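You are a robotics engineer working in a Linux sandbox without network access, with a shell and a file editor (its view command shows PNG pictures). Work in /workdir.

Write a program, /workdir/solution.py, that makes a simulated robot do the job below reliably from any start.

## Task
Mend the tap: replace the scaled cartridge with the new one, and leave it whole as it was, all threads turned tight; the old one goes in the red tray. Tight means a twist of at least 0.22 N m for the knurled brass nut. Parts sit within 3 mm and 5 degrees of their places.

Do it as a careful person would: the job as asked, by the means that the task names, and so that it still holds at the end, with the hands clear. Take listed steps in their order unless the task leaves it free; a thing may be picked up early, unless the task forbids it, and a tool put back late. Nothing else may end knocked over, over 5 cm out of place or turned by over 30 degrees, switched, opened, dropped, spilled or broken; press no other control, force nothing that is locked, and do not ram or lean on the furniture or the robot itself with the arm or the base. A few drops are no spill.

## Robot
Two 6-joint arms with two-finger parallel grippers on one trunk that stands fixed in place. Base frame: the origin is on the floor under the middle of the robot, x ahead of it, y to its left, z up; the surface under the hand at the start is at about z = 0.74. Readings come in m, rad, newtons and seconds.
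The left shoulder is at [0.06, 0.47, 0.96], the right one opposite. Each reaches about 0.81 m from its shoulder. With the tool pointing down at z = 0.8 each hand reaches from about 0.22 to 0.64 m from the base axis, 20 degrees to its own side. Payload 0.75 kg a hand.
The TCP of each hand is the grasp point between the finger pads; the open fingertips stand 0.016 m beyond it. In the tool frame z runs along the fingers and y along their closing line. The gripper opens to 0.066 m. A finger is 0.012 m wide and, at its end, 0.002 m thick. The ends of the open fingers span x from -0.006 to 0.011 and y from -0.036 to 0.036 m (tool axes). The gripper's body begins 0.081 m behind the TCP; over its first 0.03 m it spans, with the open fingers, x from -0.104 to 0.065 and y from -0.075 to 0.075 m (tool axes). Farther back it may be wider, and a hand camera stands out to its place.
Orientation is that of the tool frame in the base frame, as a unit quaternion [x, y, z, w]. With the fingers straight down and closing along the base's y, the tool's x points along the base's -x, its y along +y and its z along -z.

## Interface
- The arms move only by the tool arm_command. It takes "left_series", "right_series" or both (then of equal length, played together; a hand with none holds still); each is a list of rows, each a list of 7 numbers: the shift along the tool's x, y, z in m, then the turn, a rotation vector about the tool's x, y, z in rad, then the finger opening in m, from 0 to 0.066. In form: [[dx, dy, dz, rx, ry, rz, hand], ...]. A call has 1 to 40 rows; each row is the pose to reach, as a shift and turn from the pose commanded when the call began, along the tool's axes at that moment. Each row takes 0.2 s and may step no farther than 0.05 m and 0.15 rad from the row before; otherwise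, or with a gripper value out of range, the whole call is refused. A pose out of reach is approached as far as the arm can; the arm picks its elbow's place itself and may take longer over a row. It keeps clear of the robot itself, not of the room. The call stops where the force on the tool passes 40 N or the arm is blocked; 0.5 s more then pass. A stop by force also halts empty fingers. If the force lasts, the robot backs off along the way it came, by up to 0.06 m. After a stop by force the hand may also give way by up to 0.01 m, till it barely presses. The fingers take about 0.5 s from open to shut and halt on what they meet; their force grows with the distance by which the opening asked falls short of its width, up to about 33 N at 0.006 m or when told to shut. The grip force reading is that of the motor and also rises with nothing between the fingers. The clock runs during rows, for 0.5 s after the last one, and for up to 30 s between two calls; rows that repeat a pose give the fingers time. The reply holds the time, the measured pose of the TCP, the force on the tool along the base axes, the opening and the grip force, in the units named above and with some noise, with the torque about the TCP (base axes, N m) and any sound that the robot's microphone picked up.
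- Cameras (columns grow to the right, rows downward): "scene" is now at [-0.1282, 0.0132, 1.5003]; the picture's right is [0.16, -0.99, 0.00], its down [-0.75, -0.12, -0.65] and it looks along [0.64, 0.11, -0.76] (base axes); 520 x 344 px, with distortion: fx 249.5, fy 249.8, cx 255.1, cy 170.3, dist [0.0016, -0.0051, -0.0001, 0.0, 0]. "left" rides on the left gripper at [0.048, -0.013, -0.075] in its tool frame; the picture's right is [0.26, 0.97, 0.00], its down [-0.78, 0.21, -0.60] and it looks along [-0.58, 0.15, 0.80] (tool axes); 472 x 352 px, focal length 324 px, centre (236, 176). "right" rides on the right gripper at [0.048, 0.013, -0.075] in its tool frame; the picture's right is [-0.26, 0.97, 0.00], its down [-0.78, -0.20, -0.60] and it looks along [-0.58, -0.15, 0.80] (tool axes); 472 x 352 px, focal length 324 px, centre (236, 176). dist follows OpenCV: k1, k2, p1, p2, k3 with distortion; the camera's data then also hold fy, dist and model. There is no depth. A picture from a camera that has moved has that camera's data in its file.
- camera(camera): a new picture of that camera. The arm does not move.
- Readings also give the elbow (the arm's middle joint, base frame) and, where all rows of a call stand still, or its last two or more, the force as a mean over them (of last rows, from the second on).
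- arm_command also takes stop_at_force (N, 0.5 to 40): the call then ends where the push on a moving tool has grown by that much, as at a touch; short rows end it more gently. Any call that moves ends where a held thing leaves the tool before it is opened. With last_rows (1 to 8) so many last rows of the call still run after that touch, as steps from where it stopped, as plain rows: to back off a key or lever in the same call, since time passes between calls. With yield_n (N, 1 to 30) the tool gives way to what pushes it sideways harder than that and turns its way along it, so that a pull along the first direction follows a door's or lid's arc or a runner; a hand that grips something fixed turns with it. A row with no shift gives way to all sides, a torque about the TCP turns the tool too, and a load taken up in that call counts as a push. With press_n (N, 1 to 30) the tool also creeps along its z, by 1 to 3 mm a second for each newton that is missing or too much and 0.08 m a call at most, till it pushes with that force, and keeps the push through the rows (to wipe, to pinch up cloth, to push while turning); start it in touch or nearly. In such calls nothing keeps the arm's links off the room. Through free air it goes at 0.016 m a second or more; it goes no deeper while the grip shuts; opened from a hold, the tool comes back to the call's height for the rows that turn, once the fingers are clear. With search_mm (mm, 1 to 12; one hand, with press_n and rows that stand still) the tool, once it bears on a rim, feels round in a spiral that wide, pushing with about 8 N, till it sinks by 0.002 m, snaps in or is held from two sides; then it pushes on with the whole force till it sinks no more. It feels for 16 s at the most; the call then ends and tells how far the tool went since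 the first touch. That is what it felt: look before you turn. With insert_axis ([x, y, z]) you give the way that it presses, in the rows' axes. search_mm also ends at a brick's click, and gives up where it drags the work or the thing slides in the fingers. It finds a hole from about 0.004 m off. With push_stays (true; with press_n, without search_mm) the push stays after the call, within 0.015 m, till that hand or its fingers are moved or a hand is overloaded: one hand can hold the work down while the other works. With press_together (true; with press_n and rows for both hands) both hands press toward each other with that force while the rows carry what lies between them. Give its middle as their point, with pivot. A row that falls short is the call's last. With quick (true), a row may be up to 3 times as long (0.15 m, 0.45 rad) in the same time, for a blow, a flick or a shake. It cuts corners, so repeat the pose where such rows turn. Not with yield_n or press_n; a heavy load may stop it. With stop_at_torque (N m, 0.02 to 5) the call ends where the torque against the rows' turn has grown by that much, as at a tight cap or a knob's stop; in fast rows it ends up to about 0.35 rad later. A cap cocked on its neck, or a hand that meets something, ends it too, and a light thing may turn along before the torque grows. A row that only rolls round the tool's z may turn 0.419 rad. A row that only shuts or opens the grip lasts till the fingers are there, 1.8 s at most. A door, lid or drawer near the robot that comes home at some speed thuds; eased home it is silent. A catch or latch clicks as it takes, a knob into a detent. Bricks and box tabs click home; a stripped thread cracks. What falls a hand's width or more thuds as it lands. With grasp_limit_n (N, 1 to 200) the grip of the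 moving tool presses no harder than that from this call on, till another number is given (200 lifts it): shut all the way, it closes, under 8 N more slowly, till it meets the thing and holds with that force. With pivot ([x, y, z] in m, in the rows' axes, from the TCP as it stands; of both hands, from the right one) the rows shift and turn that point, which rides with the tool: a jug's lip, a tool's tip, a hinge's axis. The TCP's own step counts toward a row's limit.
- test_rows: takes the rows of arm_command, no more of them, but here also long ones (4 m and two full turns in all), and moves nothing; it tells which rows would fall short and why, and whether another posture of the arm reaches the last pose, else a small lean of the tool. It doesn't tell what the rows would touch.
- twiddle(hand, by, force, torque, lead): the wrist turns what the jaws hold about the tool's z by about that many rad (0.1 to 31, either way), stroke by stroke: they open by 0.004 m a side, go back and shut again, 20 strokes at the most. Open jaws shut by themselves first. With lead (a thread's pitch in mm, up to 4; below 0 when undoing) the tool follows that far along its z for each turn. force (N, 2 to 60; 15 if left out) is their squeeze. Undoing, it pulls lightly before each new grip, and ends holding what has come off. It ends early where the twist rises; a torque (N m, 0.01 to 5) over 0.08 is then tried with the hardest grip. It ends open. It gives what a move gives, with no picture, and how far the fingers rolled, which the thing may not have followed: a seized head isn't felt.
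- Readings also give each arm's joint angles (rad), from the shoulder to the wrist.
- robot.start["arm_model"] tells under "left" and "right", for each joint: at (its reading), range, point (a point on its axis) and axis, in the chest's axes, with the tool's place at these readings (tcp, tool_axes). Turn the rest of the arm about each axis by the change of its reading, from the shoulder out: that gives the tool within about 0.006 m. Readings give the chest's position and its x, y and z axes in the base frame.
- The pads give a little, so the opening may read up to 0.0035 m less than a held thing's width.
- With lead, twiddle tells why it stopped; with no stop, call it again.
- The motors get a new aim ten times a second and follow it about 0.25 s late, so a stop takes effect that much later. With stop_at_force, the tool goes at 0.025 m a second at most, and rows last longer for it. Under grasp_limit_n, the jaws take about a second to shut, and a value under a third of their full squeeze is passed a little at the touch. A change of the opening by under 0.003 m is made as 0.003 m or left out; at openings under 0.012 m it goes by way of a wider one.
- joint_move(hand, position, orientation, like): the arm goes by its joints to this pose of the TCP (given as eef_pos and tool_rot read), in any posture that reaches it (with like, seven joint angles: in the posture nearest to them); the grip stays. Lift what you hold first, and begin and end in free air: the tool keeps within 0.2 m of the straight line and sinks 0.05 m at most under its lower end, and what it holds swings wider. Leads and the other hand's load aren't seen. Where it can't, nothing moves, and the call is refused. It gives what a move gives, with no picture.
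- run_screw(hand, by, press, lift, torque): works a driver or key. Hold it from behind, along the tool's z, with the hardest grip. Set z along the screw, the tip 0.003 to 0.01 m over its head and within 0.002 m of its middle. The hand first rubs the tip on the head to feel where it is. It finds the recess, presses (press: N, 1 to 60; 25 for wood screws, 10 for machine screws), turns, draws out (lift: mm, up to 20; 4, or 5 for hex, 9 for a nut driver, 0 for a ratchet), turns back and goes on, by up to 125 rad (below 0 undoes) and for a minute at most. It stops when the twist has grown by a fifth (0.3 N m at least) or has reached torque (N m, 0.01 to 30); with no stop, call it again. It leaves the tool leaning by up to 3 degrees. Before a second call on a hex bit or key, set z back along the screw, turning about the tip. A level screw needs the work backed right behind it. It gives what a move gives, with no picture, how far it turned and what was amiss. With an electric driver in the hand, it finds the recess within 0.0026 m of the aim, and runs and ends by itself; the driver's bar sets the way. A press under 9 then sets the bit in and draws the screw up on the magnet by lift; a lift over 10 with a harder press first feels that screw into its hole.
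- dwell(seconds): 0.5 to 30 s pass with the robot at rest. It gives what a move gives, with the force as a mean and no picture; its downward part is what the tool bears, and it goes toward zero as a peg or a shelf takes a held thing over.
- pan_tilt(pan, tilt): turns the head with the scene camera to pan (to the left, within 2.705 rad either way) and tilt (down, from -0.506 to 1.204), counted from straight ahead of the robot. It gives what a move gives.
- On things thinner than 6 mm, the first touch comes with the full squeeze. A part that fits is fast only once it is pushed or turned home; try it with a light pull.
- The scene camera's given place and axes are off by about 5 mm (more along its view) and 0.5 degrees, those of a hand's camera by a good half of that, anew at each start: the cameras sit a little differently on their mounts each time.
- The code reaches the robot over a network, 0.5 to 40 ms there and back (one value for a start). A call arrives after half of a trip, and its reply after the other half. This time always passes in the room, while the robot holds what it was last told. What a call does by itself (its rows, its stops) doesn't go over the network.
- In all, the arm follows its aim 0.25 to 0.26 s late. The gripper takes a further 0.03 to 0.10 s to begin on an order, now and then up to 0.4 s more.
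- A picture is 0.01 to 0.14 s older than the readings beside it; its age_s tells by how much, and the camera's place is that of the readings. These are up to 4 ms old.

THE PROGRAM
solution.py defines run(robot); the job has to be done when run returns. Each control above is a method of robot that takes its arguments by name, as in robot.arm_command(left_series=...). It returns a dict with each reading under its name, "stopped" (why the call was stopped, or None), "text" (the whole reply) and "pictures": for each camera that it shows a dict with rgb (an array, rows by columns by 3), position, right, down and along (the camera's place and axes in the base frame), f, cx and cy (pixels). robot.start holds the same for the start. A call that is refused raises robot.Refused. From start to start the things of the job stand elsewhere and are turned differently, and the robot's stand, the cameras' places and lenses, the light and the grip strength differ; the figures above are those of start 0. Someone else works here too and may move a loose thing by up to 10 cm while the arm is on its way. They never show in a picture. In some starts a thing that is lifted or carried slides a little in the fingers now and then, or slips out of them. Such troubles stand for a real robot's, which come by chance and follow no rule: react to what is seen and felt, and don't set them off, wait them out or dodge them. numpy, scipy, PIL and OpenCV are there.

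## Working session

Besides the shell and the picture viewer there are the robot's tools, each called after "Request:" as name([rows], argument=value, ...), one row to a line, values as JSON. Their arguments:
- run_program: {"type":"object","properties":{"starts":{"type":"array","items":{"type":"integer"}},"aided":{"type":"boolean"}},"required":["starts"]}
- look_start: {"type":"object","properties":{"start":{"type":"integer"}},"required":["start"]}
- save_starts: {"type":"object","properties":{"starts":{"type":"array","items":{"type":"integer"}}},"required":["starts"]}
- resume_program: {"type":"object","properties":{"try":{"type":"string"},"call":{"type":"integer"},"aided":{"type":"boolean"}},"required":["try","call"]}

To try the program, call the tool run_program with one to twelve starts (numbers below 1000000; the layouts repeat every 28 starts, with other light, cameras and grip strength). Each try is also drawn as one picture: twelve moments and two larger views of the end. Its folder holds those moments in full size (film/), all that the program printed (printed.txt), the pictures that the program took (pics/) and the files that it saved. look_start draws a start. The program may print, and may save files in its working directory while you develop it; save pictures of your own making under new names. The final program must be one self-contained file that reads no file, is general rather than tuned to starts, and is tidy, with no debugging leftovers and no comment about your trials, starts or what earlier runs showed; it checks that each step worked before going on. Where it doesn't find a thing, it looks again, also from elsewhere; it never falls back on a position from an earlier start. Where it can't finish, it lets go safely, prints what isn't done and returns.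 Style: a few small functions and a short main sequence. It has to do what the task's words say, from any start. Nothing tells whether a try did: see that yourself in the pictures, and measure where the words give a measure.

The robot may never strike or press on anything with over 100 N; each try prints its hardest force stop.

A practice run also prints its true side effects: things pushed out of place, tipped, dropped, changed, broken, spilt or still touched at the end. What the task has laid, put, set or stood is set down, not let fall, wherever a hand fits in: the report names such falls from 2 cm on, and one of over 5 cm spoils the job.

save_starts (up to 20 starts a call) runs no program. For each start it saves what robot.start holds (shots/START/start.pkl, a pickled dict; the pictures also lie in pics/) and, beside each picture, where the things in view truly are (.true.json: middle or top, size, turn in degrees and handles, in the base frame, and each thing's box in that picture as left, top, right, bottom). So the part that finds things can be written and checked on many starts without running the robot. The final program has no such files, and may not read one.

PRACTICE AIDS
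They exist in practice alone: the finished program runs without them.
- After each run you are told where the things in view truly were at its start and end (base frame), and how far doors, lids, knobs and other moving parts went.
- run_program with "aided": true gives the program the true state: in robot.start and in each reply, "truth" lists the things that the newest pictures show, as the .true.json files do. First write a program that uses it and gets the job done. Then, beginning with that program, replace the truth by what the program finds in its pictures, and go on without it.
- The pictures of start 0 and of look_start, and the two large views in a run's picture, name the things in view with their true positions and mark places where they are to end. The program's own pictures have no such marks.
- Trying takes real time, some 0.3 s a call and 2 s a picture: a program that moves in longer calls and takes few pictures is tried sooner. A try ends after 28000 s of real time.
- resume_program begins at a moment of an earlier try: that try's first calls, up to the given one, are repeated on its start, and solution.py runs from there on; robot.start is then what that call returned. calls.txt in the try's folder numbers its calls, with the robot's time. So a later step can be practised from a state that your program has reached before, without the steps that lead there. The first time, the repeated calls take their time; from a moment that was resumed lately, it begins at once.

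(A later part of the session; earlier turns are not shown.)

```bash
cd /workdir && for r in runs/057_start5030 runs/057_start5031 runs/052_start3055 runs/052_start3056 runs/052_start3057; do echo $r; grep -E "SEEN.*shroud" $r/log.txt | sed -E 's/\[[0-9., ]+\] shroud/shroud/' | cut -c1-170; done
```

```text
runs/057_start5030
   SEEN see shroud 0.83 p[-0.6 -0.2 70.2] yaw0.0 tilt[0.1 0. ] moved[-0.6 -0.2  0.2] call 62
   SEEN see shroud 0.70 p[-0.4 -0.2 69.6] yaw0.0 tilt[0.  0.1] moved[ 0.2  0.  -0.7] call 67
   SEEN hand shroud 0.81 p[-142.5   47.   160.5] yaw-88.8 tilt[-0.2 -2.4] moved[ 0.1  0.8 -6. ] call 79
   SEEN see shroud 0.92 p[-143.8   49.    -0.2] yaw-88.7 tilt[ 0.1 -0. ] moved[-0.3  0.7  0.9] call 93
   SEEN see shroud 0.93 p[-143.8   49.1   -0.7] yaw-88.8 tilt[ 0.  -0.1] moved[-0.1  0.1 -0.5] call 386
   SEEN see shroud 0.92 p[-143.6   48.8   -1.1] yaw-88.8 tilt[-0. -0.] moved[ 0.2 -0.3 -0.5] call 391
   SEEN hand shroud 0.77 p[ -0.4  -0.9 162.2] yaw0.2 tilt[ 0.2 -0. ] moved[ 0.3 -0.1  0.1] call 398
   SEEN see shroud 0.82 p[-0.8 -0.6 71.3] yaw0.0 tilt[0.2 0. ] moved[-0.8 -0.6 -0.2] call 426
   SEEN see shroud 0.86 p[-0.8  0.3 70.4] yaw-0.0 tilt[0.2 0. ] moved[-0.   0.9 -0.9] call 449
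runs/057_start5031
   SEEN see shroud 0.80 p[-0.8  0.4 70.6] yaw-0.0 tilt[-0. -0.] moved[-0.8  0.4  0.6] call 61
   SEEN see shroud 0.73 p[-0.6  0.8 69. ] yaw-0.0 tilt[ 0. -0.] moved[ 0.2  0.4 -1.6] call 66
   SEEN hand shroud 0.86 p[-131.1  130.3  164.2] yaw-78.4 tilt[0.2 0.5] moved[-0.5 -0.4  0.5] call 76
   SEEN see shroud 0.89 p[-131.   131.4    0. ] yaw-78.4 tilt[ 0.1 -0.1] moved[ 1.  -0.5  1. ] call 90
   SEEN see shroud 0.87 p[-131.2  131.7   -0.4] yaw-78.4 tilt[ 0.2 -0. ] moved[-0.2  0.3 -0.4] call 415
   SEEN see shroud 0.88 p[-131.4  131.    -1.1] yaw-78.3 tilt[0.2 0.2] moved[-0.1 -0.7 -0.7] call 420
   SEEN hand shroud 0.76 p[ -0.    1.3 161.2] yaw-0.1 tilt[ 0.3 -0.5] moved[-0.6  0.1  0.1] call 427
   SEEN see shroud 0.83 p[-1.3  0.5 71.9] yaw-0.0 tilt[-0.  -0.1] moved[-1.3  0.5  0.4] call 456
   SEEN see shroud 0.94 p[-0.6  0.5 70.9] yaw-0.0 tilt[-0.1 -0.1] moved[ 0.8 -0.  -1. ] call 477
runs/052_start3055
   SEEN see shroud 0.82 p[-0.6  0.1 70.4] yaw-0.0 tilt[ 0. -0.] moved[-0.6  0.1  0.4] TRUTHERR[-0.6  0.1 -0.1] -0 truetilt 0 call 60
   SEEN see shroud 0.72 p[-0.6 -0.1 69.4] yaw-0.0 tilt[-0. -0.] moved[-0.  -0.2 -1. ] TRUTHERR[-0.6 -0.1 -1.1] -0 truetilt 0 call 65
   SEEN hand shroud 0.79 p[-131.4  -72.5  164.1] yaw-103.6 tilt[-0.5 -0.2] moved[ 0.5 -0.1 -0.1] TRUTHERR[ 0.6  1.5 -0.4] -1 truetilt 1 call 77
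   SEEN see shroud 0.92 p[-131.8  -71.5    0. ] yaw-103.8 tilt[-0.1  0.1] moved[-0.4  0.1  1.2] TRUTHERR[ 1.2  0.5 -0.5] 0 truetilt 0 call 89
   SEEN see shroud 0.93 p[-132.7  -71.6   -0. ] yaw-103.8 tilt[-0.1  0.2] moved[-0.9 -0.  -0.1] TRUTHERR[ 0.3  0.4 -0.5] 0 truetilt 0 call 410
   SEEN see shroud 0.92 p[-132.4  -71.8   -0.8] yaw-103.8 tilt[-0.2  0.2] moved[ 0.2 -0.3 -0.8] TRUTHERR[ 0.6  0.2 -1.3] 0 truetilt 0 call 415
   SEEN hand shroud 0.85 p[ -1.   -0.1 162.6] yaw0.1 tilt[0.1 0.4] moved[-0.7 -0.9  0.3] TRUTHERR[-1.  -1.1 -0.9] 0 truetilt 0 call 422
   SEEN see shroud 0.85 p[-0.3 -0.7 71.7] yaw0.0 tilt[0. 0.] moved[-0.3 -0.7  0.2] TRUTHERR[-0.3 -0.7  0.2] 3 truetilt 0 call 443
   SEEN see shroud 0.86 p[-1.  -0.4 70.7] yaw-0.0 tilt[ 0.2 -0. ] moved[-0.7  0.2 -1. ] TRUTHERR[-1.  -0.4  0.2] 2 truetilt 0 call 464
runs/052_start3056
   SEEN see shroud 0.78 p[-0.7  0.5 70.2] yaw-0.0 tilt[-0.  -0.1] moved[-0.7  0.5  0.2] TRUTHERR[-0.7  0.5 -0.3] -0 truetilt 0 call 60
   SEEN see shroud 0.74 p[-0.7 -0.1 69.5] yaw0.1 tilt[0.2 0. ] moved[ 0.  -0.6 -0.8] TRUTHERR[-0.7 -0.1 -1. ] 0 truetilt 0 call 65
   SEEN hand shroud 0.74 p[-143.9   47.9  162.3] yaw31.7 tilt[ 1.1 -0.1] moved[-0.2  0.2 -3.7] TRUTHERR[-0.9 -1.1 -0.2] -0 truetilt 1 call 75
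   SEEN see shroud 0.85 p[-143.7   47.9   -0.1] yaw31.7 tilt[0.  0.1] moved[-0.5  0.9  0.6] TRUTHERR[ 0.3 -1.1 -0.6] -0 truetilt 0 call 87
   SEEN see shroud 0.81 p[-143.7   47.5   -0.3] yaw31.8 tilt[-0.  0.] moved[-0.  -0.4 -0.2] TRUTHERR[ 0.3 -1.5 -0.8] -0 truetilt 0 call 599
   SEEN see shroud 0.88 p[-143.4   47.6   -0.9] yaw31.1 tilt[-0.1 -0. ] moved[ 0.3  0.1 -0.6] TRUTHERR[ 0.6 -1.4 -1.4] -1 truetilt 0 call 604
   SEEN hand shroud 0.85 p[ -0.7   0.5 160.9] yaw0.2 tilt[-0.2  0.4] moved[ 0.4 -0.2 -0.4] TRUTHERR[-0.7  0.5 -0.6] -1 truetilt 0 call 611
   SEEN see shroud 0.77 p[-0.7  0.6 71.5] yaw0.0 tilt[ 0.  -0.3] moved[-0.7  0.6  0. ] TRUTHERR[-0.7  0.6  0. ] -1 truetilt 0 call 634
   SEEN see shroud 0.91 p[-0.8  0.5 70.5] yaw0.0 tilt[ 0.  -0.2] moved[-0.1 -0.1 -1. ] TRUTHERR[-0.8  0.5  0. ] -2 truetilt 0 call 654
runs/052_start3057
   SEEN see shroud 0.84 p[-1.5 -0.2 70.3] yaw-0.0 tilt[ 0.1 -0. ] moved[-1.5 -0.2  0.3] TRUTHERR[-1.5 -0.2 -0.2] -0 truetilt 0 call 60
   SEEN see shroud 0.75 p[-1.6 -0.1 69.7] yaw0.0 tilt[0.  0.1] moved[-0.1  0.  -0.7] TRUTHERR[-1.6 -0.1 -0.8] 0 truetilt 0 call 65
   SEEN hand shroud 0.83 p[-109.  -107.1  160.8] yaw-61.6 tilt[0.2 0.3] moved[ 0.  -0.1 -0. ] TRUTHERR[ 0.  -0.1  0.3] 0 truetilt 0 call 76
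   SEEN see shroud 0.86 p[-107.3 -108.5    1.6] yaw-61.3 tilt[-0.   0.1] moved[0.4 0.2 1.2] TRUTHERR[-0.3 -0.5  1.1] -0 truetilt 0 call 87
   SEEN see shroud 0.88 p[-107.5 -108.8    1.4] yaw-61.3 tilt[-0.1  0.2] moved[-0.2 -0.3 -0.2] TRUTHERR[-0.5 -0.8  0.9] -0 truetilt 0 call 357
   SEEN see shroud 0.88 p[-107.7 -108.7    0.6] yaw-61.3 tilt[-0.1  0.2] moved[-0.2  0.1 -0.8] TRUTHERR[-0.7 -0.7  0.1] -0 truetilt 0 call 362
   SEEN hand shroud 0.82 p[  0.4  -1.1 164.4] yaw-0.3 tilt[0.  0.3] moved[0.  0.2 0.5] TRUTHERR[-0.6 -0.1 -0.1] -0 truetilt 0 call 370
   SEEN see shroud 0.82 p[-1.6 -0.  71.7] yaw0.0 tilt[0.1 0. ] moved[-1.6 -0.   0.2] TRUTHERR[-1.6 -0.   0.2] 2 truetilt 0 call 390
   SEEN see shroud 0.88 p[-0.9  0.7 70.7] yaw-0.0 tilt[ 0.2 -0. ] moved[ 0.7  0.7 -1. ] TRUTHERR[-0.9  0.7  0.2] 2 truetilt 0 call 410
```

```bash
cd /workdir && for r in runs/052_start3055 runs/052_start3057; do echo $r; sed -n '/STEP snap_on shroud/,/STEP snap_on lever/p' $r/log.txt | sed -n '/SEEN hand/,/SEEN see/p' | tail -12 | sed -E 's/trim\[[^]]*\]//; s/ t[0-9.]+ / /' | cut -c1-190; done; for r in runs/052_* runs/046_*; do sed -n '/STEP snap_on shroud/,/STEP snap_on lever/p' $r/log.txt | sed -n '/SEEN hand/,$p' | awk '/SEEN/{match($0,/TRUTHERR\[[^]]*\] -?[0-9]+/); s=substr($0,RSTART,RLENGTH); sub(/.*\] /,"",s); if(n==1){match(p,/\[[^]]*\]( |$)[^[]*$/); printf " hand%s",substr(p,RSTART,20)}; printf " true %s;",s; n++} {p=$0} END{print ""}'; done
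```

```text
runs/052_start3055
  slide 13  p[ -0.1  -0.4 116.4] tilt[-0.3 -0.4] yaw67.6 F[14.1 12.  -0.9] M[-0.28  0.18  0.01] w51.0 ff33.0 err[-0.3  0.1 13.8] [-0.1  0.1  0.1]
  slide 10  p[ -0.   -0.4 116.3] tilt[-0.3 -0.3] yaw67.6 F[13.9 13.7  1.4] M[-0.45  0.29  0.  ] w51.0 ff32.6 err[-0.2  0.  13.7] [-0.   0.1  0.1]
  slide 7  p[  0.4  -0.6 112.4] tilt[-0.  -0.2] yaw67.6 F[16.2 15.6 -0.3] M[-0.3   0.27  0.05] w51.0 ff32.8 err[ 0.2 -0.2  9.8] [ 0.1 -0.2  0.1]
  slide 4  p[ -1.1  -0.8 105.1] tilt[-0.5 -0.5] yaw67.1 F[-11.7 -14.2  -0.5] M[ 0.13 -0.15  0.04] w51.0 ff32.9 err[-1.3 -0.4  2.5] [-0.2  0.2 -0.4]
  slide 1  p[  0.   -0.6 104.3] tilt[-0.4 -0.3] yaw67.6 F[ 9.2  9.4 -2.6] M[-0.19  0.22 -0.04] w51.0 ff32.9 err[-0.2 -0.2  1.7] [0.  0.1 0.1]
  slide -2  p[  0.5  -0.7 104.2] tilt[-0.3 -0.3] yaw67.4 F[12.6 13.2 -0.7] M[-0.29  0.25  0.02] w51.0 ff33.3 err[ 0.3 -0.3  1.6] [ 0.1  0.  -0.1]
  slide -5  p[  0.7  -0.7 101.9] tilt[-0.1 -0.3] yaw67.6 F[-7.8 -7.3  6.8] M[-0.21  0.39 -0.03] w51.0 ff32.7 err[ 0.5 -0.3 -0.7] [-0.  -0.1  0.1]
  slide -8  p[  1.   -0.6 101.5] tilt[-0.  -0.3] yaw67.5 F[-0.1 -3.6 16.9] M[-0.36  0.33 -0.01] w51.0 ff32.9 err[ 0.8 -0.2 -1. ] [-0.  -0.2  0. ]
  slide -4  p[  0.5  -0.4 101.3] tilt[-0.2 -0.4] yaw67.5 F[-14.8 -17.5   6.4] M[ 0.18 -0.29  0.06] w51.0 ff33.0 err[ 0.3  0.1 -1.2] [-0.1 -0.1  0. ]
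  slide -7  p[  0.7  -0.3 101.1] tilt[-0.2 -0.4] yaw67.5 F[ 3.8  2.6 12.2] M[-0.31  0.26 -0.01] w51.0 ff33.2 err[ 0.5  0.2 -1.5] [-0.1 -0.1  0. ]
  slide -10  p[  0.8  -0.3 100.9] tilt[-0.2 -0.4] yaw67.5 F[ 3.6  1.5 15.5] M[-0.36  0.32  0.02] w51.0 ff33.6 err[ 0.6  0.2 -1.7] [-0.1 -0.1  0. ]
   SEEN see shroud 0.85 p[-0.3 -0.7 71.7] yaw0.0 tilt[0. 0.] moved[-0.3 -0.7  0.2] TRUTHERR[-0.3 -0.7  0.2] 3 truetilt 0 call 443
runs/052_start3057
  slide 22  p[  0.1  -0.5 124.8] tilt[-0.3  0.2] yaw0.1 F[ 2.2 -1.7  4.3] M[ 0.19  0.22 -0.04] w51.0 ff32.9 err[-0.1 -0.2 23.5] [ 0.1  0.1 -0. ]
  slide 13  p[ -0.1  -0.6 115.3] tilt[-0.3  0.1] yaw0.1 F[ 0.4 -1.9  4.5] M[ 0.24  0.22 -0.05] w51.0 ff32.9 err[-0.3 -0.4 14. ] [ 0.   0.1 -0. ]
  slide 10  p[ -0.4  -0.6 112.5] tilt[-0.3  0. ] yaw0.1 F[ 2.2 -2.1  3.7] M[0.17 0.19 0.01] w51.0 ff33.3 err[-0.6 -0.3 11.1] [-0.1  0.1 -0. ]
  slide 7  p[ -0.1  -0.1 109.5] tilt[-0.3  0.2] yaw0.0 F[ 1.6 -1.9  5.3] M[ 0.18  0.25 -0.05] w51.0 ff32.9 err[-0.3  0.1  8.1] [ 0.2  0.  -0.1]
  slide 4  p[ -0.5  -0.  105.8] tilt[-0.1  0.1] yaw0.2 F[ 0.9 -1.9  3.4] M[ 0.22  0.2  -0.05] w51.0 ff33.0 err[-0.7  0.2  4.4] [ 0.  -0.1  0.1]
  slide 1  p[ -0.8   0.1 101.8] tilt[-0.6  0.1] yaw0.1 F[-3.7  2.2  2.5] M[ 0.06 -0.02  0.01] w51.0 ff32.9 err[-1.   0.3  0.4] [-0.   0.4 -0. ]
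  slide -2  p[ -0.2  -0.3 100.5] tilt[-0.4 -0.1] yaw0.2 F[ 1.7 -4.1 12.1] M[ 0.35  0.31 -0.05] w51.0 ff32.6 err[-0.4 -0.1 -0.8] [-0.2  0.1  0.1]
  slide -5  p[ -0.3  -0.5 100.5] tilt[-0.2  0. ] yaw0.1 F[-6.9  3.6 12.6] M[ 0.25  0.4  -0.01] w51.0 ff32.9 err[-0.5 -0.3 -0.9] [-0.1 -0.  -0. ]
  slide -4  p[ -0.3  -0.6 100.5] tilt[-0.2 -0. ] yaw0.1 F[-3.4  1.  12. ] M[ 0.36  0.2  -0.08] w51.0 ff32.5 err[-0.5 -0.4 -0.9] [-0.1 -0.  -0. ]
  slide -7  p[ -0.3  -0.6 100.5] tilt[-0.2 -0. ] yaw0.1 F[-9.5  6.2 12.3] M[0.12 0.19 0.02] w51.0 ff33.1 err[-0.5 -0.4 -0.9] [-0.1 -0.  -0. ]
  slide -10  p[ -0.3  -0.7 100.4] tilt[-0.2 -0. ] yaw0.1 F[-9.4  5.2 15.4] M[0.37 0.46 0.  ] w51.0 ff33.0 err[-0.5 -0.4 -1. ] [-0.1 -0.  -0. ]
   SEEN see shroud 0.82 p[-1.6 -0.  71.7] yaw0.0 tilt[0.1 0. ] moved[-1.6 -0.   0.2] TRUTHERR[-1.6 -0.   0.2] 2 truetilt 0 call 390
 true 0; hand[-0.1 -0.1  0. ] true 3; true 2;
 true -1; hand[-0.4 -0.2 -0. ] true -1; true -2;
 true -0; hand[-0.1 -0.  -0. ] true 2; true 2;
 true 0; hand[ 0.3 -0.1 -0.1] true -0; true 0;
 true -0; hand[ 0.4 -0.3 -0.1] true 0; true 1;
 true -0; hand[-0.  -0.   0.2] true 0; true 0;
 true 0; hand[-0.3 -0.2  0.1] hea true 0;
 true 0; hand[ 0.1 -0.2 -0. ] hea true 0;
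 true 0; hand[ 0.3 -0.3  0.1] true -2; true -2;
 true -2; hand[ 0.1 -0.2 -0. ] true -2; true -2;

 true -0; hand[ 0.1 -0.3  0.1] hea true -0;
 true 1; hand[ 0.1 -0.2 -0.1] true 1; true 1;
 true -0; hand[-0.2 -0.2 -0.1] true 0; true -0;
 true 0; hand[ 0.3 -0.1  0.1] true -1; true -1;
 true -1; hand[-0.2 -0.1  0.1] true -0; true 0;
 true 0; hand[-0.2 -0.1  0. ] true 0; true 1;
 true 0; hand[-0.3 -0.4  0. ] true 1; true 3;
 true -0; hand[ 0.3 -0.1  0.3] true -2; true -2;
 true -1; hand[ 0.2 -0.1 -0. ] true -1; true 0;
 true -0; hand[ 0.2 -0.3 -0.3] true -0; true 1;
 true 0; hand[ 0.  -0.3 -0.2] hea true 0;
 true 0; hand[-0.2 -0.1  0.1] hea true -0;
 true 3; hand[ 0.2 -0.   0.4] true 3; true 3;
```

View /workdir/runs/060_start5056/film.png

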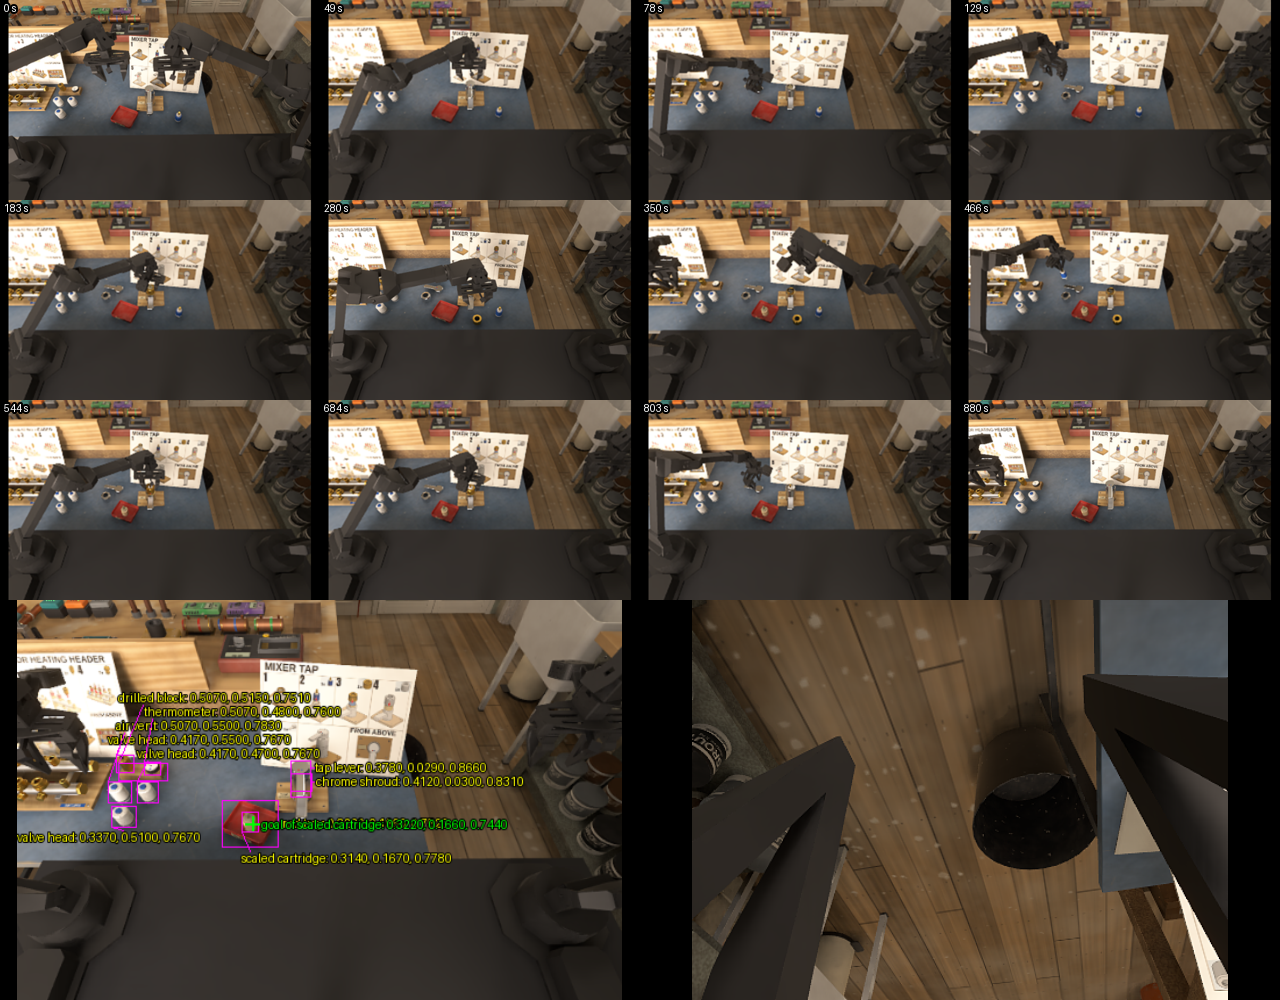

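```bash
cd /workdir && cmp solution.py runs/060_start5059/solution.py && cmp solution.py runs/059_start5036/solution.py && echo "solution.py is the file that ran the last 24 tries"
```

```text
solution.py is the file that ran the last 24 tries
```

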